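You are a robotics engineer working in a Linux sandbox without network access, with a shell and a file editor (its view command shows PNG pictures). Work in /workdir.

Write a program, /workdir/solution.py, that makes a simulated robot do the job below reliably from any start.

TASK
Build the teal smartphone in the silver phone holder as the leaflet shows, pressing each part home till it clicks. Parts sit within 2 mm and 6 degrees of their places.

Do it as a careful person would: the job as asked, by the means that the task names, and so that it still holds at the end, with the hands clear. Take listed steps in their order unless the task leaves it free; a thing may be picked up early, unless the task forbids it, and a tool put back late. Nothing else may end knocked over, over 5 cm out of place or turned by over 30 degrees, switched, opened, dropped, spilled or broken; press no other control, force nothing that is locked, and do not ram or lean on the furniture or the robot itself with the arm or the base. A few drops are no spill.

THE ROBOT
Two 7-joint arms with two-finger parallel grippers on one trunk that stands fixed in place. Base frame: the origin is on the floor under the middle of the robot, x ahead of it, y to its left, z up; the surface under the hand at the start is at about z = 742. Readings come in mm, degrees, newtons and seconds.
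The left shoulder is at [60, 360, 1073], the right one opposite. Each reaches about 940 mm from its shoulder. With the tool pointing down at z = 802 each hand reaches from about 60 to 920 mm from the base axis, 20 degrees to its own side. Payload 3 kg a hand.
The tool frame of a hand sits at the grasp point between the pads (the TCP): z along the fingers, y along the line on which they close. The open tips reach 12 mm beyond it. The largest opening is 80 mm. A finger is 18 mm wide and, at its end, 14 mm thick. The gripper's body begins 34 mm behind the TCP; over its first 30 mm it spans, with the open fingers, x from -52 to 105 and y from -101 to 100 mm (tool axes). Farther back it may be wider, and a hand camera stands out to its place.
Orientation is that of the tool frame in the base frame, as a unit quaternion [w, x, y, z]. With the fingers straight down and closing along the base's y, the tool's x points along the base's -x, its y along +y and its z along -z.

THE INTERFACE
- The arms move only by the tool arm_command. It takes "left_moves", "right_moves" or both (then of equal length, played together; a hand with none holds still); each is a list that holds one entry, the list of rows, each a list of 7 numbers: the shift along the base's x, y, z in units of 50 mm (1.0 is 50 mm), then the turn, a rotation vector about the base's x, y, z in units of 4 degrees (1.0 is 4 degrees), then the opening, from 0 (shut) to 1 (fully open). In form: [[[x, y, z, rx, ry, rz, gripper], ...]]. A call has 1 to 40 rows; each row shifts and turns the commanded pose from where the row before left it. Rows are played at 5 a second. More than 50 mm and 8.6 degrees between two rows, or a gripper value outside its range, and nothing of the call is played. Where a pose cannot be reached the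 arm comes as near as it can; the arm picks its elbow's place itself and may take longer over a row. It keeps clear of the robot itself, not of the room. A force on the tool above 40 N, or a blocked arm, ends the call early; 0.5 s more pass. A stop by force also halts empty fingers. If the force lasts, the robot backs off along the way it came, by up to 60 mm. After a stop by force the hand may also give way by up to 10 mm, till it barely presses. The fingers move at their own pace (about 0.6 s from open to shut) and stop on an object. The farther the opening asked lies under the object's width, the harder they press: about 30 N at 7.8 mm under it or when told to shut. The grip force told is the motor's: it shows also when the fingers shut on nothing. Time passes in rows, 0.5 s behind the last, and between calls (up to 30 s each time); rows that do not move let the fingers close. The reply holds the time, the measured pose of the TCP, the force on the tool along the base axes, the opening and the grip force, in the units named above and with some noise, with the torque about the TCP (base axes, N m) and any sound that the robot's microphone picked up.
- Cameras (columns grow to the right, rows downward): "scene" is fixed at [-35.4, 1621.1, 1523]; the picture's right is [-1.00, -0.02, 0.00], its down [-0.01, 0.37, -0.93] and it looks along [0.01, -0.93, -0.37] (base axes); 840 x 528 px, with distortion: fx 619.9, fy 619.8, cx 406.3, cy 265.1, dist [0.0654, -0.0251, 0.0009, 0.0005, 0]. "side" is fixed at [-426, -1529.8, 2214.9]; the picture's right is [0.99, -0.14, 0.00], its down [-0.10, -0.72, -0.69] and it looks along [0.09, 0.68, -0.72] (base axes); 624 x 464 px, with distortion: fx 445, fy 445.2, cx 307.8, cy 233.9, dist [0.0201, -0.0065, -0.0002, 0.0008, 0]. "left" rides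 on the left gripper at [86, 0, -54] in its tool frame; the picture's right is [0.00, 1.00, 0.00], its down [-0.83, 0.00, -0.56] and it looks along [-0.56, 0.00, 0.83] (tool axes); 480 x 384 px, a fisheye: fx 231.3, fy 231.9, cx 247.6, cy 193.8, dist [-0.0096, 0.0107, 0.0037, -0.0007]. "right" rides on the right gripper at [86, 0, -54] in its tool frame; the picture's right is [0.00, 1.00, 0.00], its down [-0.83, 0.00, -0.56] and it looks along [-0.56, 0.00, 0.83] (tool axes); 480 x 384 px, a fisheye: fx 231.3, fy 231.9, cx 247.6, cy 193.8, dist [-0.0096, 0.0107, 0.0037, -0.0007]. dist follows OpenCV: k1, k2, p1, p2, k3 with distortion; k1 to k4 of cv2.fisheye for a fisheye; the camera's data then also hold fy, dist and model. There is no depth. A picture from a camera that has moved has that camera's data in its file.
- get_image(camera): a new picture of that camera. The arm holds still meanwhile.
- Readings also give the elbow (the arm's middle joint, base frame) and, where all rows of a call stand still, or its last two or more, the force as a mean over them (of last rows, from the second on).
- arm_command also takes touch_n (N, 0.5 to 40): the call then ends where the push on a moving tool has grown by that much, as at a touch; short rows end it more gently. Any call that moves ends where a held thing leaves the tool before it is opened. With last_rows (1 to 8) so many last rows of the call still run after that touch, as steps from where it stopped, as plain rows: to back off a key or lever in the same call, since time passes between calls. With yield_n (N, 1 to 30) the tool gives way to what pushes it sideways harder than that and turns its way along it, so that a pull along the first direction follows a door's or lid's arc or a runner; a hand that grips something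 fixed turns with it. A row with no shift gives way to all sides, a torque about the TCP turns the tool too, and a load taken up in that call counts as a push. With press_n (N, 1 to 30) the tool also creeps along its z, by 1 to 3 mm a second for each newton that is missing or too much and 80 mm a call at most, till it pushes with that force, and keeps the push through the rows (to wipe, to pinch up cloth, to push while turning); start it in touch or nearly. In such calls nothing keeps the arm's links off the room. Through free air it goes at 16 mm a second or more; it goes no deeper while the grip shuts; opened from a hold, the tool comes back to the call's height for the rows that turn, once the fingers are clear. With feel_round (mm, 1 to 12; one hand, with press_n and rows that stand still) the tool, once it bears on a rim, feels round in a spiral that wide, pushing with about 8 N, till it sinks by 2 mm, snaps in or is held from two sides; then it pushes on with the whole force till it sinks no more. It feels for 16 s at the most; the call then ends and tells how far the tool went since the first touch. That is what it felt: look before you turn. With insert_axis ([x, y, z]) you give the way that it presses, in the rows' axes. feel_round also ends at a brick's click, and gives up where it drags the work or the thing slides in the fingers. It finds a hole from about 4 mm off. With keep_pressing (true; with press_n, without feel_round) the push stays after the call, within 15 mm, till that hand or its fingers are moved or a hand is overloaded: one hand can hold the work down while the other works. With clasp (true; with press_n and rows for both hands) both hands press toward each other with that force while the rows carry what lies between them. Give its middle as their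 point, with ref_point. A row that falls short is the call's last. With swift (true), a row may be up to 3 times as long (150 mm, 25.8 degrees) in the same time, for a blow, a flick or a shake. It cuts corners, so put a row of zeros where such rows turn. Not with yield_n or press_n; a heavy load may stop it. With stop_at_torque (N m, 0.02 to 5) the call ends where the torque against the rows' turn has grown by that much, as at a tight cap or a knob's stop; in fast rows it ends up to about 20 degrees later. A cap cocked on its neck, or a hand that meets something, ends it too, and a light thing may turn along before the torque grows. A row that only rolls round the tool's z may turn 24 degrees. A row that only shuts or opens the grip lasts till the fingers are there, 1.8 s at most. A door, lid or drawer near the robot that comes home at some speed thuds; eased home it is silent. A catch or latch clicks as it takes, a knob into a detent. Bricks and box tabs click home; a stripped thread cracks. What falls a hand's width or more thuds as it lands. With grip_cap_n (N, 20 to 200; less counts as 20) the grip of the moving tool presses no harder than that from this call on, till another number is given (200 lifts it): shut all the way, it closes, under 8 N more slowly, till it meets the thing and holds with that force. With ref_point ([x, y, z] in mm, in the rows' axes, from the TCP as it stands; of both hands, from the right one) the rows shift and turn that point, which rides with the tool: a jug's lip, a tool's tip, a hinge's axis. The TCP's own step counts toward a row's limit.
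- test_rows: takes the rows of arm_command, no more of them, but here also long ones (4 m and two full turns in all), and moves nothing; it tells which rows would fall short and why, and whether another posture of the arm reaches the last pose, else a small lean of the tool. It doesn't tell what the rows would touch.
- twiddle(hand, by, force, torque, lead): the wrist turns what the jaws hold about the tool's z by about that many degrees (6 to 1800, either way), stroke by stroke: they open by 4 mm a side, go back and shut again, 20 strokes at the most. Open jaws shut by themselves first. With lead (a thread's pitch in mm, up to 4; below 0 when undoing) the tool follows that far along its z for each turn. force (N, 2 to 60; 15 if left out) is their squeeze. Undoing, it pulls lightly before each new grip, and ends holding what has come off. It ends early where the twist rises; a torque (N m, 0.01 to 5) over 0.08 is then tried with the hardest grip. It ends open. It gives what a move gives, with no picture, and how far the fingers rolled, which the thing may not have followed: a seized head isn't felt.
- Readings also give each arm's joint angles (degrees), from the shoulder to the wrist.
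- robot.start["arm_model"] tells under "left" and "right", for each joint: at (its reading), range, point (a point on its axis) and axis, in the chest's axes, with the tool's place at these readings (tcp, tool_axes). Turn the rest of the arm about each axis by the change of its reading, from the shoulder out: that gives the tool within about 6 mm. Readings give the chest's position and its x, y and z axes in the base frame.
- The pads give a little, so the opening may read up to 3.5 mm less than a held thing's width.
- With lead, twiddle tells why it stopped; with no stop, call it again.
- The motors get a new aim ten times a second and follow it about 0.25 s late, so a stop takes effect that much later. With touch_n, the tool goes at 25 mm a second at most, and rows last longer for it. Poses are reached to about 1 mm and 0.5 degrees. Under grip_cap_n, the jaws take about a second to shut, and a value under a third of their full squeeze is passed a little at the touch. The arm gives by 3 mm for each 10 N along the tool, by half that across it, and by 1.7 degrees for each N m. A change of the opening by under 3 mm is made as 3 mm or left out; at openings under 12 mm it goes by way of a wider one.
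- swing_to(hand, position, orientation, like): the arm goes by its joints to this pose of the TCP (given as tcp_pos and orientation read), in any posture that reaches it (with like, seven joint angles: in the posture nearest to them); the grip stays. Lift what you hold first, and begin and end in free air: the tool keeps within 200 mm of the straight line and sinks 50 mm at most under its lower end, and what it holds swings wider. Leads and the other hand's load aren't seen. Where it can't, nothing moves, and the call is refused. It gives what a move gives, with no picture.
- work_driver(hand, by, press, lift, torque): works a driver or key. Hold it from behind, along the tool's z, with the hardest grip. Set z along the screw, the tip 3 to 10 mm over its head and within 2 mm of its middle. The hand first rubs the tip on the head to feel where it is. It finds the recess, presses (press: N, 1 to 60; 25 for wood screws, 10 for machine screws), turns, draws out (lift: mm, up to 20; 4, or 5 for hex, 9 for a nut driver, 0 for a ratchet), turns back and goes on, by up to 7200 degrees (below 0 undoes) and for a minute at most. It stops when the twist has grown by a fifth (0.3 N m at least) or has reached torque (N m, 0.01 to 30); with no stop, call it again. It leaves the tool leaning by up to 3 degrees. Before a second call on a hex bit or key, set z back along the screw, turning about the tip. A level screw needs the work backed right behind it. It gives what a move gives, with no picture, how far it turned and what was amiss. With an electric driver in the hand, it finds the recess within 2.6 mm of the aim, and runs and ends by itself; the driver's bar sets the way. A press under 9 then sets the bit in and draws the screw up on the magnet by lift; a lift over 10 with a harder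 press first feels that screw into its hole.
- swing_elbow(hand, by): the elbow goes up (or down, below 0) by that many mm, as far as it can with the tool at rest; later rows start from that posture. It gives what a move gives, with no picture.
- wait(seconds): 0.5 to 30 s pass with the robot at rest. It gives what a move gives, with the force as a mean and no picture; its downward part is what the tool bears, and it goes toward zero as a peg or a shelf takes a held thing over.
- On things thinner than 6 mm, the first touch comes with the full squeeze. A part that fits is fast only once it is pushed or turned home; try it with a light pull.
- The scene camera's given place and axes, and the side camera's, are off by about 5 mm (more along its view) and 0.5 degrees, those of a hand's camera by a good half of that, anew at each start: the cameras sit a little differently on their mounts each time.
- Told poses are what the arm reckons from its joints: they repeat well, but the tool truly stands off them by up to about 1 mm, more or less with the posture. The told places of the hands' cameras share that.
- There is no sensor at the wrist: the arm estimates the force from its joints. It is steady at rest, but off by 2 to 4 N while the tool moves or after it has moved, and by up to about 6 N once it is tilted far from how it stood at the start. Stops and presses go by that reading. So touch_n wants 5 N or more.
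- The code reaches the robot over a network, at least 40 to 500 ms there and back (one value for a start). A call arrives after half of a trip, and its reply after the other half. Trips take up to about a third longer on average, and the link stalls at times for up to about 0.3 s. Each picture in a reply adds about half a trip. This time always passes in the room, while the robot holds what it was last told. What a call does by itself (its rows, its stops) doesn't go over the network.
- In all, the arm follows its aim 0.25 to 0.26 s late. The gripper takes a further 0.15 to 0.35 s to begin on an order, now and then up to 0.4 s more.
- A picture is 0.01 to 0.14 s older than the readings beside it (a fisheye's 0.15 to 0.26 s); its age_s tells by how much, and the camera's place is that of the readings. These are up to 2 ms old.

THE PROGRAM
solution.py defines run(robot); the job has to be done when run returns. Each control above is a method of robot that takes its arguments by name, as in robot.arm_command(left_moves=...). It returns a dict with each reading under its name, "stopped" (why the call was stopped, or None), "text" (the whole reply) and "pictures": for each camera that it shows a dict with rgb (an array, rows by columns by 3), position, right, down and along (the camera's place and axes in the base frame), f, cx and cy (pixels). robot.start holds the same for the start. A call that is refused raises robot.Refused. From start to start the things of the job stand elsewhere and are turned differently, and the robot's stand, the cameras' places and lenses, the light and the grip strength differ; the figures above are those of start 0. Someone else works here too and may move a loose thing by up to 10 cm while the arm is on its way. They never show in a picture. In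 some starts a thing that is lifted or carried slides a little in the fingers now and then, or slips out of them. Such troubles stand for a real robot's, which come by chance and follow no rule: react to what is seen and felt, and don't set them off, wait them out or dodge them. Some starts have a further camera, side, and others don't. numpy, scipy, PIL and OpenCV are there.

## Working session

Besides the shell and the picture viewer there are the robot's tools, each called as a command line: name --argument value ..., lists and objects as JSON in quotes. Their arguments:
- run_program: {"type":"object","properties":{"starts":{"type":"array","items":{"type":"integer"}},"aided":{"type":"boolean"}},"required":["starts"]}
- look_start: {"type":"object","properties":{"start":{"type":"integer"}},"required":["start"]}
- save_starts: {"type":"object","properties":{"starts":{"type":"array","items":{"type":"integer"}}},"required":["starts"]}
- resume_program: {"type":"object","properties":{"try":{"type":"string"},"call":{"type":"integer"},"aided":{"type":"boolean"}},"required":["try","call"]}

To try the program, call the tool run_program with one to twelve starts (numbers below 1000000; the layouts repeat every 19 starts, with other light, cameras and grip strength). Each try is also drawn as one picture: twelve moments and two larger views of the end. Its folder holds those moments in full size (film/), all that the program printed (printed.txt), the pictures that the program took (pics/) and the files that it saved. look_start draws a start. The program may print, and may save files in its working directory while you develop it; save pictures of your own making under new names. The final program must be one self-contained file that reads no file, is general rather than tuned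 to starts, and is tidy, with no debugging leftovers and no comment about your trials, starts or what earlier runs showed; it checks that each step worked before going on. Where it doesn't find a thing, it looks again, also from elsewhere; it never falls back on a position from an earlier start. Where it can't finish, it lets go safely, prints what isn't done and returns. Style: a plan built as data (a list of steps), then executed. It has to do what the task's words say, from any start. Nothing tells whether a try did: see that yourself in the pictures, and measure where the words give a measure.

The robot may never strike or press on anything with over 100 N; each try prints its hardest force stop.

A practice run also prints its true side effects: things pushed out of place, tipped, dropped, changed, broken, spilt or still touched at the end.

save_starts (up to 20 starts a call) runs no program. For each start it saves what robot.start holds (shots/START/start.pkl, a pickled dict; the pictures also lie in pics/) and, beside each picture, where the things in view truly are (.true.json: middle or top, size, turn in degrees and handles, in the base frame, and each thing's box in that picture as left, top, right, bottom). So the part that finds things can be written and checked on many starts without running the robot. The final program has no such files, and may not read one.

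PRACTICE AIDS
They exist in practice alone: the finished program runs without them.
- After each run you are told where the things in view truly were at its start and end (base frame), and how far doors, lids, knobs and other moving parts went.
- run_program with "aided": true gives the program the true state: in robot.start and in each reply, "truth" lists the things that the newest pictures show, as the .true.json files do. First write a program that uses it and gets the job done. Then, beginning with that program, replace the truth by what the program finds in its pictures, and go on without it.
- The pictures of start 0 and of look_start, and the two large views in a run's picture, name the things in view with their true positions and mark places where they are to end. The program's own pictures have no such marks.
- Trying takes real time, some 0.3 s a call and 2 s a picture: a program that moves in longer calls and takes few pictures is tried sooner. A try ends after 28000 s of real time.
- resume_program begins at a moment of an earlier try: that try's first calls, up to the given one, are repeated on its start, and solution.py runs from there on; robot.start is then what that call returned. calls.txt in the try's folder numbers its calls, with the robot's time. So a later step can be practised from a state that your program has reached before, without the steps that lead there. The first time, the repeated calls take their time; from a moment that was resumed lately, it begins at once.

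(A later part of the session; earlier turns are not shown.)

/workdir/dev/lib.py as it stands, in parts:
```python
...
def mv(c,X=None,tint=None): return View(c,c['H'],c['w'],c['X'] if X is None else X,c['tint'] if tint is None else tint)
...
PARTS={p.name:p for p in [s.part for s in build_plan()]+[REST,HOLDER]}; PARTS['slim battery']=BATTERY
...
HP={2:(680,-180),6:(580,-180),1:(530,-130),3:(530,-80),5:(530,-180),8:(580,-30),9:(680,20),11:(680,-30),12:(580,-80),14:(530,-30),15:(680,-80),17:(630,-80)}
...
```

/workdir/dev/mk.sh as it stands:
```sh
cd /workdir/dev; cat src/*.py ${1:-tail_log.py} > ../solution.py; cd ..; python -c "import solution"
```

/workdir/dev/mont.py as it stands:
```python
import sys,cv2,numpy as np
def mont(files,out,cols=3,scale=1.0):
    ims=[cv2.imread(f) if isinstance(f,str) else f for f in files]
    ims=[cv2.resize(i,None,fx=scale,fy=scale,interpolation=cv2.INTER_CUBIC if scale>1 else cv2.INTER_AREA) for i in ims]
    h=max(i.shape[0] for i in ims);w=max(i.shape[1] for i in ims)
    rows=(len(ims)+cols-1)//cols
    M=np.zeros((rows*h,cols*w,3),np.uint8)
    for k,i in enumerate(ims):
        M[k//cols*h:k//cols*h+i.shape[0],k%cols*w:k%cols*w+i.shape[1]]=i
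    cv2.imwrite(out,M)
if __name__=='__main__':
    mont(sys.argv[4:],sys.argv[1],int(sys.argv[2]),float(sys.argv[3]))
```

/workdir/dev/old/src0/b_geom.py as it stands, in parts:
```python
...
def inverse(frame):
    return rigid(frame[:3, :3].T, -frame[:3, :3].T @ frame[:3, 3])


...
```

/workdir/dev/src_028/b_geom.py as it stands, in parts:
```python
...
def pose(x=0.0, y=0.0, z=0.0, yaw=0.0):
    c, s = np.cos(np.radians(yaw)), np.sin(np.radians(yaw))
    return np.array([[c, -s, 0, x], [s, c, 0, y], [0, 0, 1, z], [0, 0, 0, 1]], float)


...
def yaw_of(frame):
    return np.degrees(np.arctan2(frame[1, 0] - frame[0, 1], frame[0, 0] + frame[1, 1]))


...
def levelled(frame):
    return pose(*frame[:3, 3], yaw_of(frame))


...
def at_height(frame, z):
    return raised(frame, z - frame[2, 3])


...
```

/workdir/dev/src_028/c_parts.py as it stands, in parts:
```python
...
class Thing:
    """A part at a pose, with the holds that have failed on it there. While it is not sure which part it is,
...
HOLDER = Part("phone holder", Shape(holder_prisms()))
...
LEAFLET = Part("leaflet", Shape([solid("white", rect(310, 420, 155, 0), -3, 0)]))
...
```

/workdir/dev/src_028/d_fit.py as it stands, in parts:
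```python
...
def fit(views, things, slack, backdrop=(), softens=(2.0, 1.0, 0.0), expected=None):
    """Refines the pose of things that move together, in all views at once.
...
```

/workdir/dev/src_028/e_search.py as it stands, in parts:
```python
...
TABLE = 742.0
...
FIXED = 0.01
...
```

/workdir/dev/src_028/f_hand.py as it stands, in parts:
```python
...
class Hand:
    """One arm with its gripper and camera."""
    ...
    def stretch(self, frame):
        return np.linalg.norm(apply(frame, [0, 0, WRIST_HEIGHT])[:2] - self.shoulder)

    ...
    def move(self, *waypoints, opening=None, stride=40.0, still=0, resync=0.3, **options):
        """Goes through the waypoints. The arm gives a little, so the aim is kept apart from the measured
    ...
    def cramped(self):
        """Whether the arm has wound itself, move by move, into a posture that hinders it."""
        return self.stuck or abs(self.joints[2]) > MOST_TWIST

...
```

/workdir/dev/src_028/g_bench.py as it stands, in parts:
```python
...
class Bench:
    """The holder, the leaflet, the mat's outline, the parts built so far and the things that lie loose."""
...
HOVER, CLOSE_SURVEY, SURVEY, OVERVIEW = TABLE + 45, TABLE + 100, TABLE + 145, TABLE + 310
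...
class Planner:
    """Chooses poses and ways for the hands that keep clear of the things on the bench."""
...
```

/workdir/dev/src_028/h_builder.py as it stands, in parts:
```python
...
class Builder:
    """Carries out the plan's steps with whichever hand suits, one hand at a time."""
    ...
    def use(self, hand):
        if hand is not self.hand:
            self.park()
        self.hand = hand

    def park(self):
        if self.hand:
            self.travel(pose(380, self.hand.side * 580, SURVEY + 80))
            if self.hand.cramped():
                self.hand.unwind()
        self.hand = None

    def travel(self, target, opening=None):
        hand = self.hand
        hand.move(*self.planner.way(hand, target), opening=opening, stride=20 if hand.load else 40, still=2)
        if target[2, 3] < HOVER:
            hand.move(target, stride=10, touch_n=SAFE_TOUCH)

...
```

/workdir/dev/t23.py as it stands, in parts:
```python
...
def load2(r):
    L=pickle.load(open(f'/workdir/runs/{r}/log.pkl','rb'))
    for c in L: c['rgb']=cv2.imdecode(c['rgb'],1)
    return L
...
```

View /workdir/v/a.png

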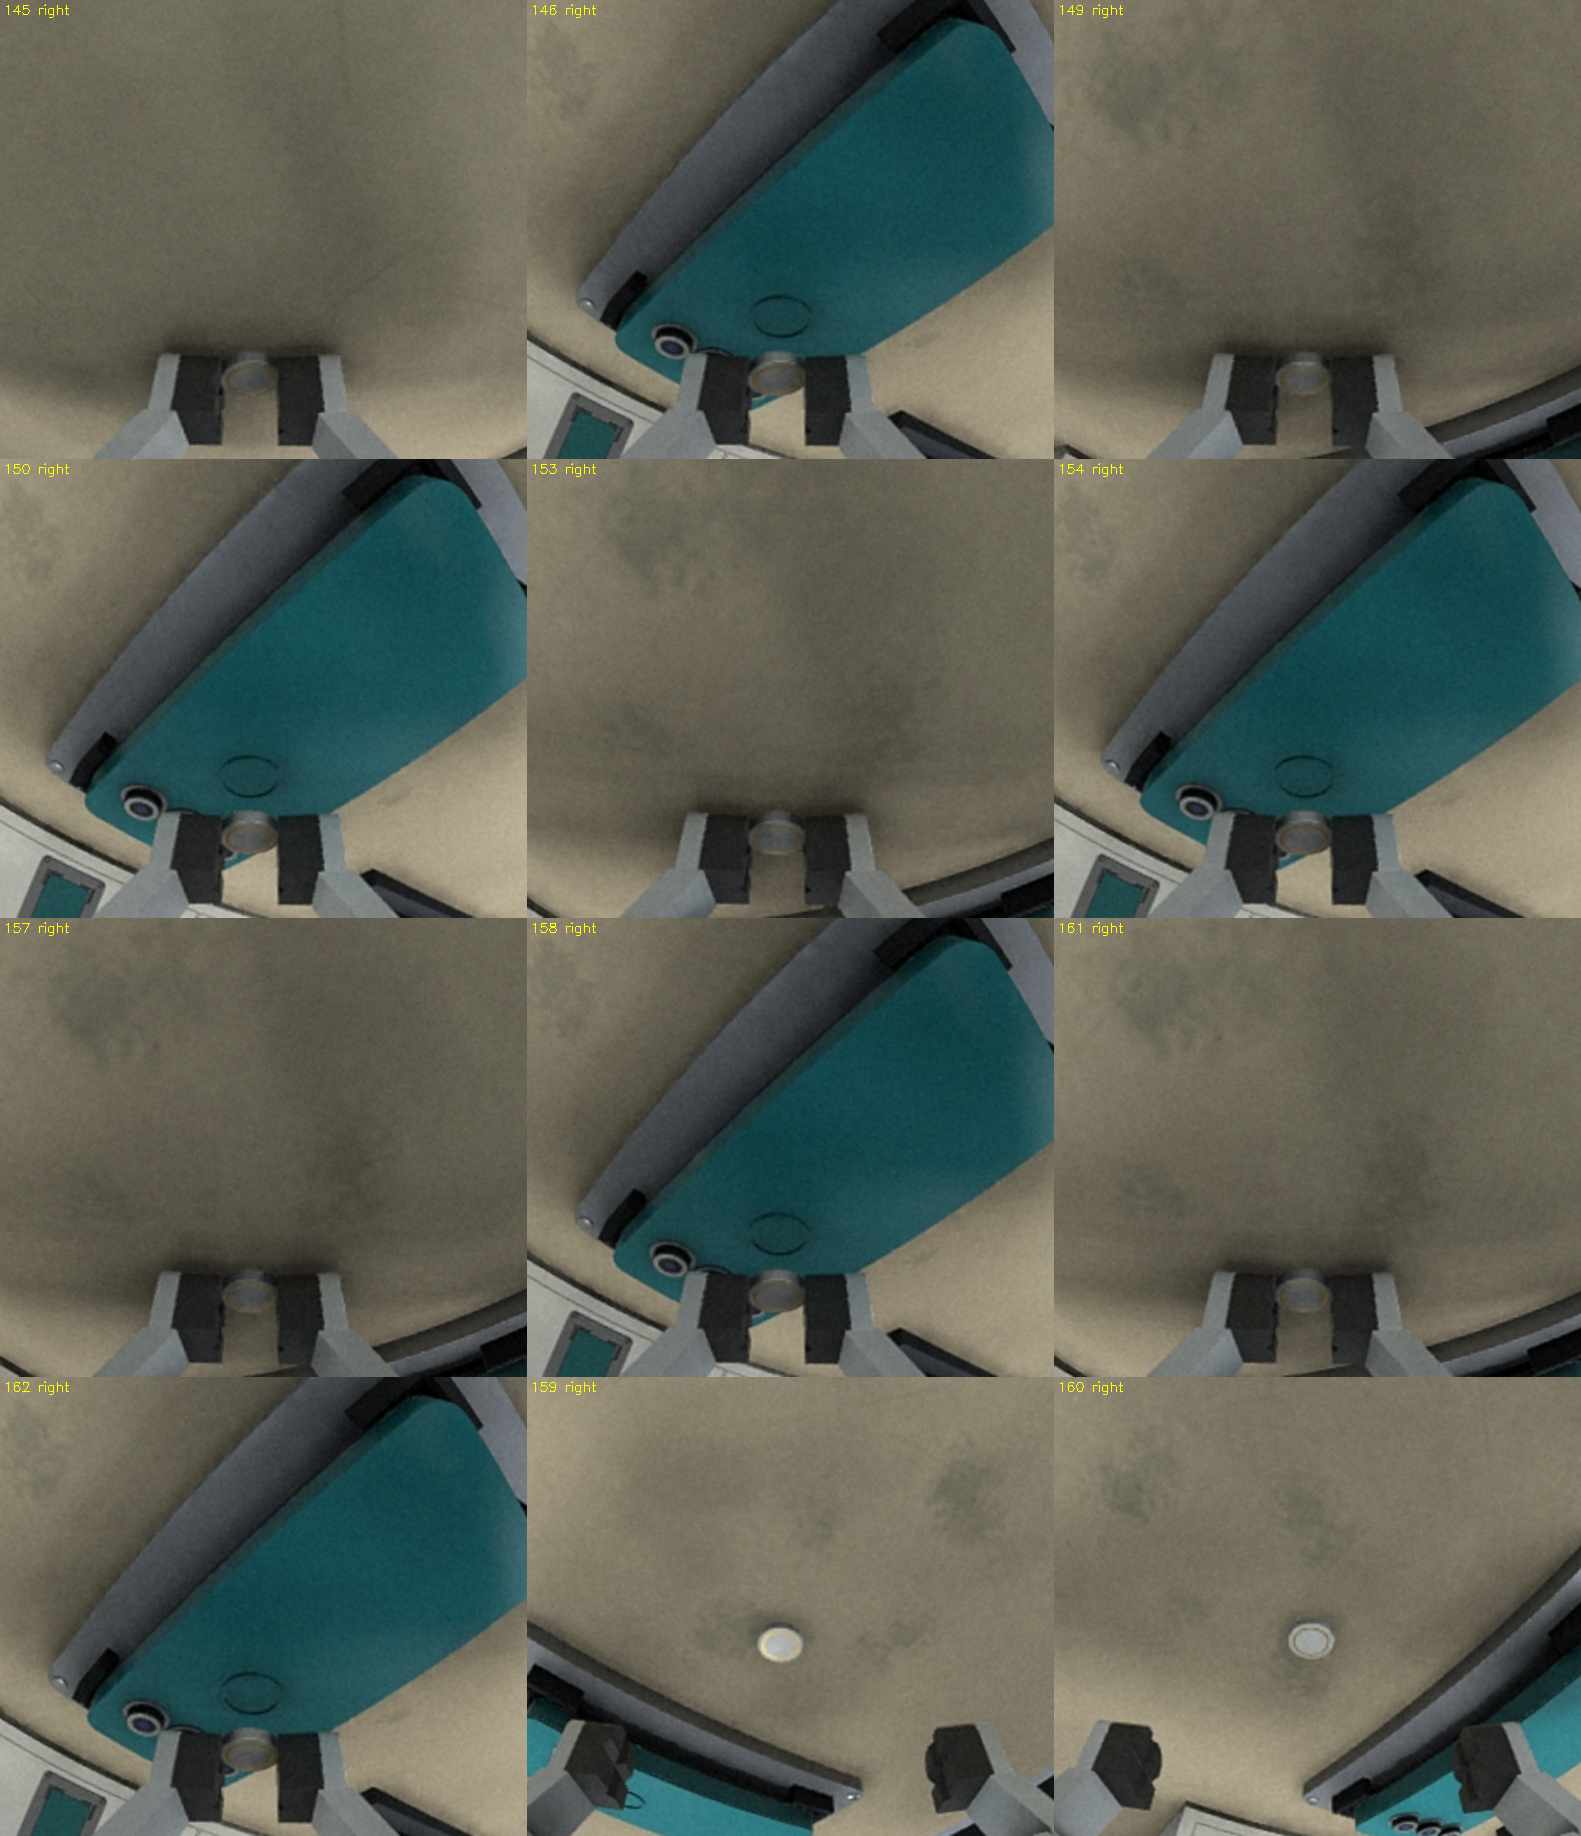

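```bash
cd /workdir/dev; cat lib.py; cat > t31.py <<'E'
from t23 import *
# fitted height of small parts on the mat, from the two close views before each pick
out=[]
for r in sys.argv[1:]:
    L=load2(r); row=[]
    for i in range(2,len(L)-1):
        c=L[i]
        if not(c['tag'].startswith('lay') and not L[i-1]['tag'].startswith('lay')): 
            continue
        name,hold,landing=c['load']; part=PARTS[name]
        views=[mv(L[i-2]),mv(L[i-1])]
        T=at_height(levelled(c['H']@inverse(hold)),TABLE) if part.small else None
        if T is None: continue
        f=fit(views,[Thing(part,T)],(4,4,3,FIXED,FIXED,8))
        row.append('%s %s %.1f'%(name[:4],c['hand'][0],f.pose[2,3]-TABLE)); out.append((r,name,c['hand'],f.pose[2,3]-TABLE,*T[:2,3]))
    print(r,' | '.join(row))
pickle.dump(out,open('/tmp/z.pkl','wb'))
for n in sorted({o[1] for o in out}):
    z=np.array([o[3] for o in out if o[1]==n]); print(n,len(z),np.median(z).round(2),z.std().round(2))
E
time python t31.py 028_start{0,1,3,4,5,13,16,18}; grep datum ../runs/028_start*/events.txt
```

```text
import os; os.environ['OMP_NUM_THREADS']='1'; os.environ['OPENBLAS_NUM_THREADS']='1'
import pickle,time,sys,glob
for f in sorted(glob.glob('/workdir/dev/src/*.py')): exec(compile(open(f).read(),f,'exec'))
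cv2.setNumThreads(1)
from mont import mont
np.set_printoptions(suppress=True,linewidth=170)
def told(c):
    U,_,V=np.linalg.svd(np.array([c['right'],c['down'],c['along']]).T); return rigid(U@V,c['position'])
def mkv(c,X=np.eye(4),tint=1.):
    H=rigid(c['tcp'][1]@np.diag([-1.,1,-1]),c['tcp'][0])@pose(z=-12.5)
    return View(c,H,c['w'],X,tint)
def overlay(v,things,z=4,margin=12,backdrop=()):
    px=v.project(np.concatenate([t.points() for t in things])); lo=np.maximum(px.min(0).astype(int)-margin,0); hi=np.minimum(px.max(0).astype(int)+margin,(480,384))
    im=v.rgb[lo[1]:hi[1],lo[0]:hi[0]].copy(); im[~v.clear[lo[1]:hi[1],lo[0]:hi[0]]]*=.6
    im=cv2.resize(im,None,fx=z,fy=z,interpolation=cv2.INTER_CUBIC); im=(np.clip(im/255,0,1)**.7*290).clip(0,255).astype(np.uint8)[:,:,::-1].copy()
    cv,_=paint(things,backdrop,np.array(im.shape[1::-1]),lambda p:(v.project(p)-lo+.5)*z-.5,v.camera[:3,3])
    e=(cv!=np.roll(cv,1,0))|(cv!=np.roll(cv,1,1)); im[e]=im[e]*.4+np.array([0,0,255])*.6
    return im
def show(T): return np.r_[T[:3,3],yaw_of(T),tilt_of(T)].round(2)
def label(im,s): cv2.putText(im,s,(3,14),0,.45,(0,255,255),1); return im
def mv(c,X=None,tint=None): return View(c,c['H'],c['w'],c['X'] if X is None else X,c['tint'] if tint is None else tint)
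def load(r): return pickle.load(open(glob.glob(f'/workdir/runs/{r}*')[0]+'/log.pkl','rb'))
DS={2:'015_start2',6:'015_start6',**{s:f'016_start{s}' for s in(1,3,5,8,9,11,12,14,15,17)}}
def load(r):
    L=pickle.load(open(f'/workdir/runs/{DS.get(r,r)}/log.pkl','rb'))
    if r in DS:
        for h in('left','right'):
            t=mat_tint([mv(c,tint=1.) for c in L if c['hand']==h and c['tag']=='over'])
            for c in L:
                if c['hand']==h: c['tint']=t
    return L
PARTS={p.name:p for p in [s.part for s in build_plan()]+[REST,HOLDER]}; PARTS['slim battery']=BATTERY
def tthing(t):
    p=PARTS.get(t['name'])
    return p and Thing(p,pose(*t['centre'][:2],t['foot_top_z'][0],t['yaw']))
HP={2:(680,-180),6:(580,-180),1:(530,-130),3:(530,-80),5:(530,-180),8:(580,-30),9:(680,20),11:(680,-30),12:(580,-80),14:(530,-30),15:(680,-80),17:(630,-80)}
def holder(s): return Thing(HOLDER,pose(HP[s][0]+.4,HP[s][1],742,-90))
028_start0 earp r 0.5 | radi r 0.4 | proc r 0.1 | wide r 0.2 | main r 0.4 | zoom r 0.1 | loud r 0.3 | loud r 0.4 | vibr r 0.1 | head r 0.5 | lens l 1.2 | lens l 1.5 | lens r 0.9 | lens r 1.4 | fing r 0.5 | fing r 0.8
028_start1 earp r 0.6 | radi r 0.1 | proc r 0.4 | wide r 0.6 | main r 0.3 | zoom r 0.0 | loud r 0.4 | vibr r 0.5 | head r 0.6 | lens r 1.2 | lens r 1.0 | lens r 1.2 | fing r 0.0
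028_start3 earp l 0.8 | earp l 0.6 | radi r 0.4 | proc r 0.5 | wide r 0.3 | main r 0.6 | zoom r 0.2 | loud r 0.5 | vibr r 0.4 | head r 0.4 | lens l 1.5 | lens r 0.7 | lens r 0.8 | fing r 0.6 | fing r 0.4 | fing r 0.4 | fing r 0.5 | fing r 0.6
028_start4 earp l 0.5 | radi r 0.3 | proc r 0.3 | wide r 0.4 | main r 0.3 | zoom r 0.2 | loud r 0.3 | vibr r 0.4 | head r 0.2 | lens r 0.9 | lens r 0.9 | lens r 0.7 | fing r 0.6
028_start5 earp r 0.1 | radi r -0.0 | proc r -0.0 | wide r -0.5 | main r -0.3 | zoom r -0.3 | loud r -0.6 | vibr r -0.2 | head r 0.2 | lens r 0.3 | lens r -0.1 | lens r 0.6 | fing r -0.5 | fing r -0.3
028_start13 earp l -0.2 | radi l 0.1 | proc r 0.5 | wide r 0.4 | main r 0.4 | zoom r 0.3 | loud r 0.3 | vibr r 0.5 | head r 0.7 | lens l 0.4 | lens r 1.0 | lens r 0.9 | fing r 0.5
028_start16 earp r 0.6 | radi r 0.1 | proc r 0.1 | wide r 0.6 | main r 0.6 | zoom r 1.0 | loud r 0.3 | vibr r 0.8 | head r 0.6 | lens r 1.3 | lens r 0.9 | lens r 1.5 | fing r 0.9 | fing r 0.8
028_start18 earp r 0.5 | radi r 0.3 | proc r 0.4 | wide r 0.7 | main r 0.4 | zoom r 0.3 | loud r 0.2 | vibr r 0.5 | head r 0.3 | lens l 0.7 | lens r 1.2 | lens r 1.1 | lens r 0.8 | fing r 0.2 | fing r 0.5 | fing r 0.6
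earpiece 9 0.55 0.28
fingerprint reader 17 0.53 0.36
headphone port 8 0.46 0.19
lens cap 26 0.91 0.38
loudspeaker 9 0.3 0.3
main camera 8 0.39 0.26
processor shield 8 0.36 0.18
radio shield 8 0.2 0.15
vibration unit 8 0.46 0.29
wide camera 8 0.41 0.34
zoom camera 8 0.18 0.33
../runs/028_start0/events.txt:10 datum left 0.2
../runs/028_start0/events.txt:16 datum right 0.3
../runs/028_start1/events.txt:10 datum left 0.2
../runs/028_start1/events.txt:16 datum right 0.0
../runs/028_start13/events.txt:10 datum left -0.3
../runs/028_start13/events.txt:16 datum right -0.4
../runs/028_start16/events.txt:10 datum left -0.2
../runs/028_start16/events.txt:16 datum right 1.2
../runs/028_start18/events.txt:10 datum left -0.1
../runs/028_start18/events.txt:16 datum right -0.1
../runs/028_start3/events.txt:10 datum left -0.4
../runs/028_start3/events.txt:16 datum right -0.1
../runs/028_start4/events.txt:10 datum left -0.3
../runs/028_start4/events.txt:16 datum right -0.3
../runs/028_start5/events.txt:10 datum left 0.0
../runs/028_start5/events.txt:16 datum right 0.1
real	0m23.125s
user	0m22.182s
sys	0m0.780s
```

```bash
cd /workdir/dev; cat tail_resume.py; python - <<'E'
from t23 import *
L=load2('028_start5')
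P=[(c['hand'],c['H'].round(4).tolist(),c['tag'].split('/')[0]) for c in L]
b=L[-1]['bench']
open('x2.py','w').write('PATH=%r\nHP=np.array(%r)\nLP=np.array(%r)\n'%(P,b['holder'].tolist(),b['leaflet'].tolist())+'''
def run(robot):
    B=Builder(robot); out=[]
    rd=Hand.read
    def read(s,reply):
        rd(s,reply); out.append('%s %s st %.0f %s'%(s.name[0],np.r_[s.pose[:3,3],yaw_of(s.pose)].round().tolist(),s.stretch(s.pose),s.joints)+' el %s'%reply[s.name+'_elbow'])
    Hand.read=read
    uw=Hand.unwind
    def unwind(s): out.append('UNWIND'); uw(s)
    Hand.unwind=unwind
    global ROWS_A_CALL
    ROWS_A_CALL=3
    B.bench=Bench(Thing(HOLDER,HP),Thing(LEAFLET,LP)); B.planner=Planner(B.bench)
    for h in B.hands: h.move(at_height(h.aim,max(OVERVIEW,h.aim[2,3])))
    for k,(n,H,tag) in enumerate(PATH[:75]):
        h=B.hands[n=='right']; H=levelled(np.array(H)); out.append('== %d %s'%(k,tag))
        if k<4: h.move(H); continue
        if k==4:
            for B.hand in B.hands: B.park()
        if B.hand and B.hand.cramped(): out.append('PARK'); B.park()
        B.use(h); B.travel(at_height(H,max(H[2,3],HOVER+10)))
    open('joints.txt','w').write('\\n'.join(out))
''')
E
sh mk.sh x2.py
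```

```text
def restore(self):
    L=pickle.load(open('/workdir/runs/%s/log.pkl'%RUN,'rb')); c=L[K]; b=c['bench']
    P={p.name:p for p in [s.part for s in build_plan()]+[REST]}
    self.bench=Bench(Thing(HOLDER,b['holder']),Thing(LEAFLET,b['leaflet'])); self.bench.mat=b['mat']; self.planner=Planner(self.bench)
    self.bench.built=[Thing(P[n],T) for n,T in b['built']]
    self.bench.loose=[Thing(P[n],T,{P[k]:Sighting(*v) for k,v in m.items()}) for n,T,m in b['loose']]
    for h in self.hands:
        last=[x for x in L if x['hand']==h.name][-1]; h.correction,h.tint,h.datum=last['X'],last['tint'],last['datum']
        h.read(h.robot.start); h.aim=h.pose
        if h.name==c['hand']: self.hand=h
    self.sounds.clear(); self.sounds['snap']=max(len(b['built'])-1,0)
    n=len(b['built']); STATE['plan'][:]=STATE['plan'][n:n+NSTEPS]
Builder.prepare=restore
_bp=build_plan
def build_plan():
    p=_bp(); STATE.setdefault('plan',p); return p
```

run_program --starts '[5]'

```text
start 5: the program ran to its end; ended at 726 s after 521 calls; force stops 0; side effects: none; picture: runs/029_start5/film.png
truly, at the start (base frame, mm): phone frame middle [415.0, -47.0, 745.0], turned -88.0 degrees; main board middle [571.0, 32.0, 756.0], turned -76.0 degrees; charging board middle [392.0, -51.0, 749.0], turned -32.0 degrees; processor shield middle [325.0, -223.0, 742.0], turned -98.0 degrees; radio shield middle [359.0, -305.0, 744.0], turned 86.0 degrees; earpiece middle [362.0, -449.0, 745.0], turned 33.0 degrees; main camera middle [436.0, -365.0, 745.0], turned 22.0 degrees; wide camera middle [406.0, -467.0, 745.0], turned 12.0 degrees; zoom camera middle [422.0, -304.0, 745.0], turned -50.0 degrees; loudspeaker middle [517.0, -326.0, 745.0], turned 80.0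 degrees; vibration unit middle [405.0, -130.0, 744.0], turned -125.0 degrees; headphone port middle [402.0, -350.0, 745.0], turned 14.0 degrees; slim battery middle [550.0, 120.0, 756.0], turned -76.0 degrees; back cover middle [425.0, 151.0, 748.0], turned -66.0 degrees; lens cap middle [347.0, -185.0, 744.0], turned -77.0 degrees; lens cap middle [655.0, -473.0, 744.0], turned 149.0 degrees
truly, at the end (base frame, mm): phone frame middle [415.0, -47.0, 745.0], turned -88.0 degrees; main board middle [571.0, 32.0, 756.0], turned -76.0 degrees; charging board middle [392.0, -51.0, 749.0], turned -32.0 degrees; processor shield middle [325.0, -223.0, 742.0], turned -98.0 degrees; radio shield middle [359.0, -305.0, 744.0], turned 86.0 degrees; earpiece middle [362.0, -449.0, 745.0], turned 33.0 degrees; main camera middle [436.0, -365.0, 745.0], turned 22.0 degrees; wide camera middle [406.0, -467.0, 745.0], turned 12.0 degrees; zoom camera middle [422.0, -304.0, 745.0], turned -50.0 degrees; loudspeaker middle [517.0, -326.0, 745.0], turned 80.0 degrees; vibration unit middle [405.0, -130.0, 744.0], turned -125.0 degrees; headphone port middle [402.0, -350.0, 745.0], turned 14.0 degrees; slim battery middle [550.0, 120.0, 756.0], turned -76.0 degrees; back cover middle [425.0, 151.0, 748.0], turned -66.0 degrees; lens cap middle [347.0, -185.0, 744.0], turned -77.0 degrees; lens cap middle [655.0, -473.0, 744.0], turned 149.0 degrees
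```

```bash
cd /workdir; sh dev/mk.sh; grep -n -E 'UNW|PARK' runs/029_start5/joints.txt; awk '/^==/{t=$0;next} {split($0,a,"["); split(a[3],j,","); j3=j[3]+0; if (j3>55||j3<-55) print NR, t, $0}' runs/029_start5/joints.txt | cut -c1-170 | head -70
```

```text
119:PARK
131:UNWIND
195:PARK
214:PARK
232:PARK
248:PARK
262:PARK
277:PARK
295:PARK
315:PARK
70 == 10 look_from l [532.0, -182.0, 967.0, 141.0] st 719 [10.3, 50.8, 57.4, 78.7, -43.0, 73.4, -149.5] el [316.1, 243.0, 1238.1]
71 == 10 look_from l [521.0, -128.0, 967.0, 157.0] st 671 [-0.4, 43.1, 60.2, 93.6, -40.2, 67.3, -133.9] el [305.9, 290.0, 1276.0]
72 == 10 look_from l [505.0, -46.0, 967.0, 180.0] st 602 [-15.2, 30.2, 63.9, 111.6, -32.1, 58.2, -116.9] el [263.1, 338.0, 1327.9]
73 == 10 look_from l [489.0, 35.0, 967.0, -156.0] st 537 [-32.7, 14.6, 71.5, 126.7, -18.4, 50.0, -106.3] el [191.0, 350.8, 1372.1]
74 == 10 look_from l [473.0, 117.0, 967.0, -133.0] st 478 [-41.0, -13.5, 71.1, 138.1, 17.2, 47.6, -115.2] el [74.8, 269.8, 1387.1]
75 == 10 look_from l [457.0, 199.0, 967.0, -110.0] st 428 [-37.6, -24.9, 60.1, 146.5, 28.5, 50.3, -108.7] el [28.0, 245.0, 1377.1]
108 == 14 look_from r [531.0, -179.0, 827.0, 108.0] st 503 [-38.6, 31.3, 56.0, 133.7, -46.3, 36.7, -55.4] el [262.1, -434.1, 1318.9]
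109 == 14 look_from r [531.0, -178.0, 828.0, 131.0] st 505 [-41.4, 34.1, 59.1, 133.0, -49.5, 39.1, -76.0] el [266.0, -447.1, 1310.8]
110 == 14 look_from r [530.0, -179.0, 827.0, 153.0] st 504 [-44.5, 37.4, 62.3, 132.5, -53.9, 41.9, -95.8] el [270.1, -463.9, 1300.9]
111 == 14 look_from r [530.0, -179.0, 827.0, 176.0] st 504 [-46.6, 40.2, 64.6, 132.2, -57.0, 44.1, -116.5] el [273.2, -476.9, 1292.0]
112 == 14 look_from r [531.0, -180.0, 828.0, -169.0] st 504 [-47.9, 42.0, 65.9, 132.0, -59.0, 45.6, -130.7] el [273.9, -485.3, 1285.1]
113 == 14 look_from r [531.0, -180.0, 828.0, -169.0] st 504 [-47.9, 42.0, 65.9, 132.0, -59.0, 45.6, -130.6] el [273.9, -485.3, 1285.1]
115 == 15 look_from r [530.0, -179.0, 872.0, -169.0] st 503 [-54.2, 39.3, 74.4, 132.8, -53.7, 49.4, -133.6] el [251.8, -490.0, 1302.9]
116 == 15 look_from r [530.0, -179.0, 872.0, -169.0] st 503 [-54.1, 39.4, 74.4, 132.8, -53.7, 49.5, -133.6] el [251.8, -490.0, 1302.9]
117 == 15 look_from r [530.0, -179.0, 872.0, -169.0] st 503 [-54.1, 39.4, 74.4, 132.8, -53.7, 49.5, -133.6] el [251.8, -490.0, 1302.9]
120 == 16 look_from r [530.0, -180.0, 967.0, -169.0] st 503 [-67.3, 36.2, 92.8, 131.1, -43.5, 59.3, -139.2] el [207.0, -497.9, 1330.0]
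121 == 16 look_from r [517.0, -213.0, 967.0, 175.0] st 480 [-76.8, 34.3, 97.7, 135.6, -41.5, 57.5, -127.1] el [178.0, -506.1, 1340.1]
122 == 16 look_from r [498.0, -263.0, 967.0, 151.0] st 449 [-91.7, 34.0, 105.6, 141.4, -40.1, 56.5, -109.0] el [135.0, -519.9, 1347.1]
123 == 16 look_from r [480.0, -313.0, 967.0, 127.0] st 422 [-105.8, 34.7, 112.3, 146.4, -39.6, 55.5, -91.5] el [90.7, -528.9, 1351.1]
124 == 16 look_from r [461.0, -363.0, 967.0, 103.0] st 401 [-118.5, 36.3, 117.3, 150.1, -39.3, 55.7, -74.1] el [49.9, -532.9, 1350.0]
125 == 16 look_from r [442.0, -413.0, 967.0, 80.0] st 386 [-129.9, 37.8, 120.6, 152.7, -39.2, 55.8, -58.1] el [12.0, -529.2, 1348.1]
126 == 16 look_from r [423.0, -463.0, 967.0, 56.0] st 377 [-140.4, 38.3, 122.7, 154.2, -38.8, 55.6, -42.3] el [-19.9, -515.9, 1348.1]
127 == 16 look_from r [404.0, -514.0, 967.0, 32.0] st 376 [-148.4, 38.6, 122.6, 154.4, -39.2, 55.7, -26.4] el [-41.9, -504.0, 1348.0]
128 == 16 look_from r [385.0, -563.0, 967.0, 8.0] st 383 [-151.1, 41.6, 118.0, 152.6, -43.1, 58.5, -7.3] el [-62.9, -511.0, 1335.0]
129 == 16 look_from r [379.0, -580.0, 967.0, -0.0] st 387 [-151.1, 43.3, 116.0, 151.7, -45.3, 60.0, -0.4] el [-71.1, -516.9, 1328.0]
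130 == 16 look_from r [379.0, -580.0, 967.0, -0.0] st 387 [-151.1, 43.3, 116.0, 151.7, -45.3, 60.0, -0.4] el [-71.1, -516.9, 1328.0]
186 == 25 look_from l [453.0, 443.0, 967.0, -0.0] st 402 [-71.3, -33.4, 60.5, 150.3, 36.1, 53.7, -39.1] el [83.0, 204.2, 1359.1]
187 == 25 look_from l [508.0, 340.0, 967.0, -0.0] st 450 [-71.9, -31.6, 73.3, 141.8, 37.7, 54.9, -25.5] el [90.0, 196.9, 1355.1]
188 == 25 look_from l [563.0, 238.0, 967.0, -0.0] st 519 [-82.1, -31.1, 91.8, 128.7, 37.8, 57.0, -13.3] el [119.0, 185.0, 1342.0]
189 == 25 look_from l [617.0, 136.0, 966.0, -0.0] st 602 [-95.2, -38.1, 107.9, 110.7, 41.0, 63.1, -4.7] el [158.1, 152.9, 1306.0]
190 == 25 look_from l [672.0, 34.0, 967.0, -0.0] st 694 [-107.1, -49.3, 117.6, 86.3, 44.7, 72.2, 4.4] el [208.0, 129.0, 1250.1]
191 == 25 look_from l [690.0, -0.0, 940.0, -0.0] st 726 [-111.7, -55.3, 121.2, 77.2, 47.4, 73.3, 7.4] el [231.0, 121.8, 1218.0]
192 == 25 look_from l [690.0, -0.0, 887.0, -0.0] st 727 [-112.3, -59.1, 123.4, 78.7, 50.2, 68.9, 6.1] el [235.1, 113.9, 1195.8]
193 == 25 look_from l [690.0, -1.0, 887.0, -0.0] st 727 [-112.2, -59.1, 123.4, 78.7, 50.2, 68.9, 6.1] el [235.1, 113.9, 1195.8]
196 == 26 look_from l [690.0, -1.0, 966.0, -0.0] st 726 [-111.3, -54.4, 119.2, 75.8, 47.0, 76.1, 7.8] el [229.0, 125.2, 1223.9]
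197 == 26 look_from l [653.0, 67.0, 967.0, -0.0] st 661 [-102.5, -45.1, 114.6, 95.9, 44.1, 68.5, 0.7] el [186.9, 134.0, 1272.0]
198 == 26 look_from l [599.0, 170.0, 967.0, -0.0] st 571 [-90.5, -35.4, 102.8, 117.6, 40.5, 60.7, -7.9] el [142.0, 163.1, 1320.1]
199 == 26 look_from l [544.0, 272.0, 967.0, -0.0] st 492 [-77.0, -29.1, 84.6, 134.1, 36.5, 54.9, -16.5] el [107.0, 197.9, 1353.2]
200 == 26 look_from l [488.0, 375.0, 967.0, -0.0] st 428 [-69.3, -31.5, 67.1, 145.6, 36.7, 53.9, -29.6] el [81.9, 204.1, 1359.0]
201 == 26 look_from l [434.0, 477.0, 967.0, -0.0] st 392 [-71.9, -32.4, 55.7, 152.3, 34.0, 52.8, -43.4] el [83.9, 215.0, 1364.8]
206 == 26 look_from l [421.0, 434.0, 967.0, -0.0] st 369 [-64.9, -39.0, 55.5, 155.6, 38.4, 55.9, -40.6] el [53.0, 183.8, 1347.9]
207 == 26 look_from l [453.0, 325.0, 967.0, -0.0] st 395 [-58.7, -40.5, 64.2, 150.6, 43.2, 58.5, -27.6] el [30.9, 169.0, 1337.1]
208 == 26 look_from l [485.0, 217.0, 967.0, -0.0] st 449 [-59.9, -39.3, 76.1, 140.8, 45.1, 59.9, -14.7] el [35.8, 160.0, 1329.8]
209 == 26 look_from l [517.0, 109.0, 967.0, -0.0] st 521 [-67.9, -39.6, 90.4, 127.2, 46.2, 62.1, -3.5] el [60.2, 142.0, 1316.0]
210 == 26 look_from l [549.0, 1.0, 967.0, -0.0] st 607 [-79.5, -44.4, 103.9, 108.8, 47.5, 67.2, 6.5] el [95.9, 114.0, 1285.0]
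211 == 26 look_from l [549.0, 0.0, 888.0, -0.0] st 607 [-83.9, -49.2, 112.1, 110.8, 54.0, 60.3, 3.4] el [109.1, 94.1, 1256.0]
212 == 26 look_from l [549.0, 0.0, 888.0, -0.0] st 607 [-83.9, -49.2, 112.1, 110.8, 54.0, 60.3, 3.4] el [109.1, 94.1, 1256.0]
215 == 27 look_from l [549.0, -0.0, 967.0, -0.0] st 607 [-79.3, -45.1, 103.4, 108.7, 48.3, 67.7, 6.1] el [94.9, 112.0, 1281.9]
216 == 27 look_from l [516.0, 109.0, 966.0, -0.0] st 520 [-67.7, -38.6, 90.6, 127.4, 45.7, 61.4, -3.1] el [61.1, 145.8, 1319.2]
217 == 27 look_from l [485.0, 217.0, 967.0, -0.0] st 448 [-59.3, -38.5, 75.7, 141.1, 44.9, 59.2, -14.5] el [36.0, 163.8, 1333.1]
218 == 27 look_from l [453.0, 326.0, 967.0, -0.0] st 394 [-58.1, -39.7, 63.5, 150.9, 42.8, 57.9, -27.4] el [31.0, 173.0, 1340.0]
225 == 27 look_from l [388.0, 309.0, 967.0, 0.0] st 332 [-45.8, -53.1, 57.5, 160.4, 47.8, 65.0, -27.6] el [-47.0, 149.0, 1297.9]
226 == 27 look_from l [392.0, 193.0, 966.0, 0.0] st 373 [-39.9, -53.9, 66.5, 153.0, 52.8, 67.8, -12.8] el [-72.1, 151.0, 1285.9]
227 == 27 look_from l [395.0, 77.0, 967.0, 0.0] st 440 [-41.2, -52.9, 76.6, 141.0, 55.6, 69.5, -0.1] el [-68.2, 141.1, 1278.9]
228 == 27 look_from l [398.0, -0.0, 967.0, 0.0] st 495 [-45.5, -52.5, 83.8, 130.9, 56.7, 70.6, 7.5] el [-54.1, 127.0, 1272.0]
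229 == 27 look_from l [398.0, 0.0, 887.0, 0.0] st 494 [-51.0, -53.9, 95.7, 133.0, 64.8, 62.7, 4.3] el [-39.9, 106.0, 1251.9]
230 == 27 look_from l [398.0, 0.0, 887.0, 0.0] st 494 [-51.0, -53.9, 95.7, 133.0, 64.9, 62.7, 4.2] el [-39.9, 106.0, 1251.9]
233 == 28 look_from l [398.0, 0.0, 967.0, 0.0] st 495 [-45.4, -52.4, 83.8, 131.0, 56.7, 70.5, 7.5] el [-54.0, 127.9, 1273.1]
234 == 28 look_from l [394.0, 115.0, 967.0, 0.0] st 414 [-39.7, -52.6, 72.8, 145.7, 54.9, 68.4, -4.3] el [-72.0, 149.1, 1284.0]
235 == 28 look_from l [390.0, 232.0, 967.0, 0.0] st 355 [-40.6, -53.5, 62.8, 156.3, 51.3, 66.7, -17.6] el [-68.1, 154.1, 1290.7]
243 == 28 look_from l [392.0, 326.0, 967.0, 0.0] st 334 [-47.9, -51.3, 56.6, 160.3, 46.5, 63.7, -29.4] el [-35.0, 152.2, 1306.0]
244 == 28 look_from l [397.0, 216.0, 967.0, 0.0] st 368 [-41.4, -52.8, 65.0, 154.1, 51.5, 66.6, -15.5] el [-64.0, 152.0, 1292.0]
245 == 28 look_from l [398.0, 180.0, 927.0, 0.0] st 384 [-43.4, -49.7, 74.8, 152.9, 57.1, 61.2, -13.0] el [-50.2, 146.1, 1294.0]
246 == 28 look_from l [399.0, 181.0, 887.0, 0.0] st 384 [-47.9, -46.8, 83.3, 153.6, 62.1, 54.9, -15.1] el [-29.0, 139.0, 1296.9]
249 == 29 look_from l [399.0, 181.0, 967.0, 0.0] st 384 [-40.5, -52.2, 67.8, 151.3, 52.6, 66.9, -11.4] el [-66.1, 151.8, 1291.2]
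250 == 29 look_from l [394.0, 288.0, 967.0, 0.0] st 342 [-44.8, -52.0, 59.1, 158.7, 48.2, 64.7, -24.5] el [-48.0, 153.1, 1301.0]
256 == 29 look_from l [441.0, 434.0, 967.0, 0.0] st 389 [-66.8, -35.0, 57.4, 152.6, 36.1, 54.2, -37.8] el [67.1, 200.0, 1356.8]
257 == 29 look_from l [488.0, 325.0, 967.0, 0.0] st 430 [-64.8, -33.8, 69.1, 145.1, 38.8, 55.5, -23.9] el [64.9, 189.9, 1352.1]
258 == 29 look_from l [534.0, 215.0, 967.0, 0.0] st 497 [-72.3, -32.0, 86.0, 132.7, 38.8, 56.9, -10.7] el [89.1, 179.9, 1344.2]
259 == 29 look_from l [549.0, 180.0, 927.0, 0.0] st 523 [-82.1, -33.8, 99.8, 129.1, 42.9, 53.5, -9.4] el [115.0, 163.1, 1328.1]
```

```bash
cd /workdir/dev; python - <<'E'
s=open('x2.py').read()
s=s[:s.index('def run(robot)')]+'''
def run(robot):
    B=Builder(robot); out=[]
    rd=Hand.read
    def lat(s): 
        d=s.pose[:2,3]-s.shoulder; e=np.array(s.el[:2])-s.shoulder
        return (d[0]*e[1]-d[1]*e[0])/np.linalg.norm(d)
    def read(s,reply):
        rd(s,reply); s.el=reply[s.name+'_elbow']; out.append('%s %s st %.0f %s'%(s.name[0],np.r_[s.pose[:3,3],yaw_of(s.pose)].round(1).tolist(),s.stretch(s.pose),s.joints)+' el %s lat %.0f t %.1f'%(s.el,lat(s),reply['clock']))
    Hand.read=read
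    uw=Hand.unwind
    def unwind(s): out.append('UNWIND'); uw(s)
    Hand.unwind=unwind
    tr=Builder.travel
    def travel(s,*a,**k):
        tr(s,*a,**k); h=s.hand
        if abs(lat(h))>50:
            try:
                r=robot.swing_elbow(hand=h.name,by=200); out.append('ELBOW '+r['text'][:150].replace('\\n',' ')); h.read(r)
            except robot.Refused as e: out.append('REFUSED %s'%e)
            h.move(still=1)
    Builder.travel=travel
    B.bench=Bench(Thing(HOLDER,HP),Thing(LEAFLET,LP)); B.planner=Planner(B.bench)
    for h in B.hands: h.move(at_height(h.aim,max(OVERVIEW,h.aim[2,3])))
    for k,(n,H,tag) in enumerate(PATH[:110]):
        h=B.hands[n=='right']; H=levelled(np.array(H)); out.append('== %d %s'%(k,tag))
        if k<4: h.move(H); continue
        if k==4:
            for B.hand in B.hands: B.park()
        B.use(h); B.travel(at_height(H,max(H[2,3],HOVER+10)))
    open('joints.txt','w').write('\\n'.join(out))
'''
open('x2.py','w').write(s)
E
sh mk.sh x2.py
```

```text
(no output)
```

run_program --starts '[5]' --aided true

```text
start 5: the program ran to its end; ended at 483 s after 143 calls; force stops 0; side effects: none; picture: runs/030_start5/film.png
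truly, at the start (base frame, mm): phone frame middle [415.0, -47.0, 745.0], turned -88.0 degrees; main board middle [571.0, 32.0, 756.0], turned -76.0 degrees; charging board middle [392.0, -51.0, 749.0], turned -32.0 degrees; processor shield middle [325.0, -223.0, 742.0], turned -98.0 degrees; radio shield middle [359.0, -305.0, 744.0], turned 86.0 degrees; earpiece middle [362.0, -449.0, 745.0], turned 33.0 degrees; main camera middle [436.0, -365.0, 745.0], turned 22.0 degrees; wide camera middle [406.0, -467.0, 745.0], turned 12.0 degrees; zoom camera middle [422.0, -304.0, 745.0], turned -50.0 degrees; loudspeaker middle [517.0, -326.0, 745.0], turned 80.0 degrees; vibration unit middle [405.0, -130.0, 744.0], turned -125.0 degrees; headphone port middle [402.0, -350.0, 745.0], turned 14.0 degrees; slim battery middle [550.0, 120.0, 756.0], turned -76.0 degrees; back cover middle [425.0, 151.0, 748.0], turned -66.0 degrees; lens cap middle [347.0, -185.0, 744.0], turned -77.0 degrees; lens cap middle [655.0, -473.0, 744.0], turned 149.0 degrees
truly, at the end (base frame, mm): phone frame middle [415.0, -47.0, 745.0], turned -88.0 degrees; main board middle [571.0, 32.0, 756.0], turned -76.0 degrees; charging board middle [392.0, -51.0, 749.0], turned -32.0 degrees; processor shield middle [325.0, -223.0, 742.0], turned -98.0 degrees; radio shield middle [359.0, -305.0, 744.0], turned 86.0 degrees; earpiece middle [362.0, -449.0, 745.0], turned 33.0 degrees; main camera middle [436.0, -365.0, 745.0], turned 22.0 degrees; wide camera middle [406.0, -467.0, 745.0], turned 12.0 degrees; zoom camera middle [422.0, -304.0, 745.0], turned -50.0 degrees; loudspeaker middle [517.0, -326.0, 745.0], turned 80.0 degrees; vibration unit middle [405.0, -130.0, 744.0], turned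 -125.0 degrees; headphone port middle [402.0, -350.0, 745.0], turned 14.0 degrees; slim battery middle [550.0, 120.0, 756.0], turned -76.0 degrees; back cover middle [425.0, 151.0, 748.0], turned -66.0 degrees; lens cap middle [347.0, -185.0, 744.0], turned -77.0 degrees; lens cap middle [655.0, -473.0, 744.0], turned 149.0 degrees
```

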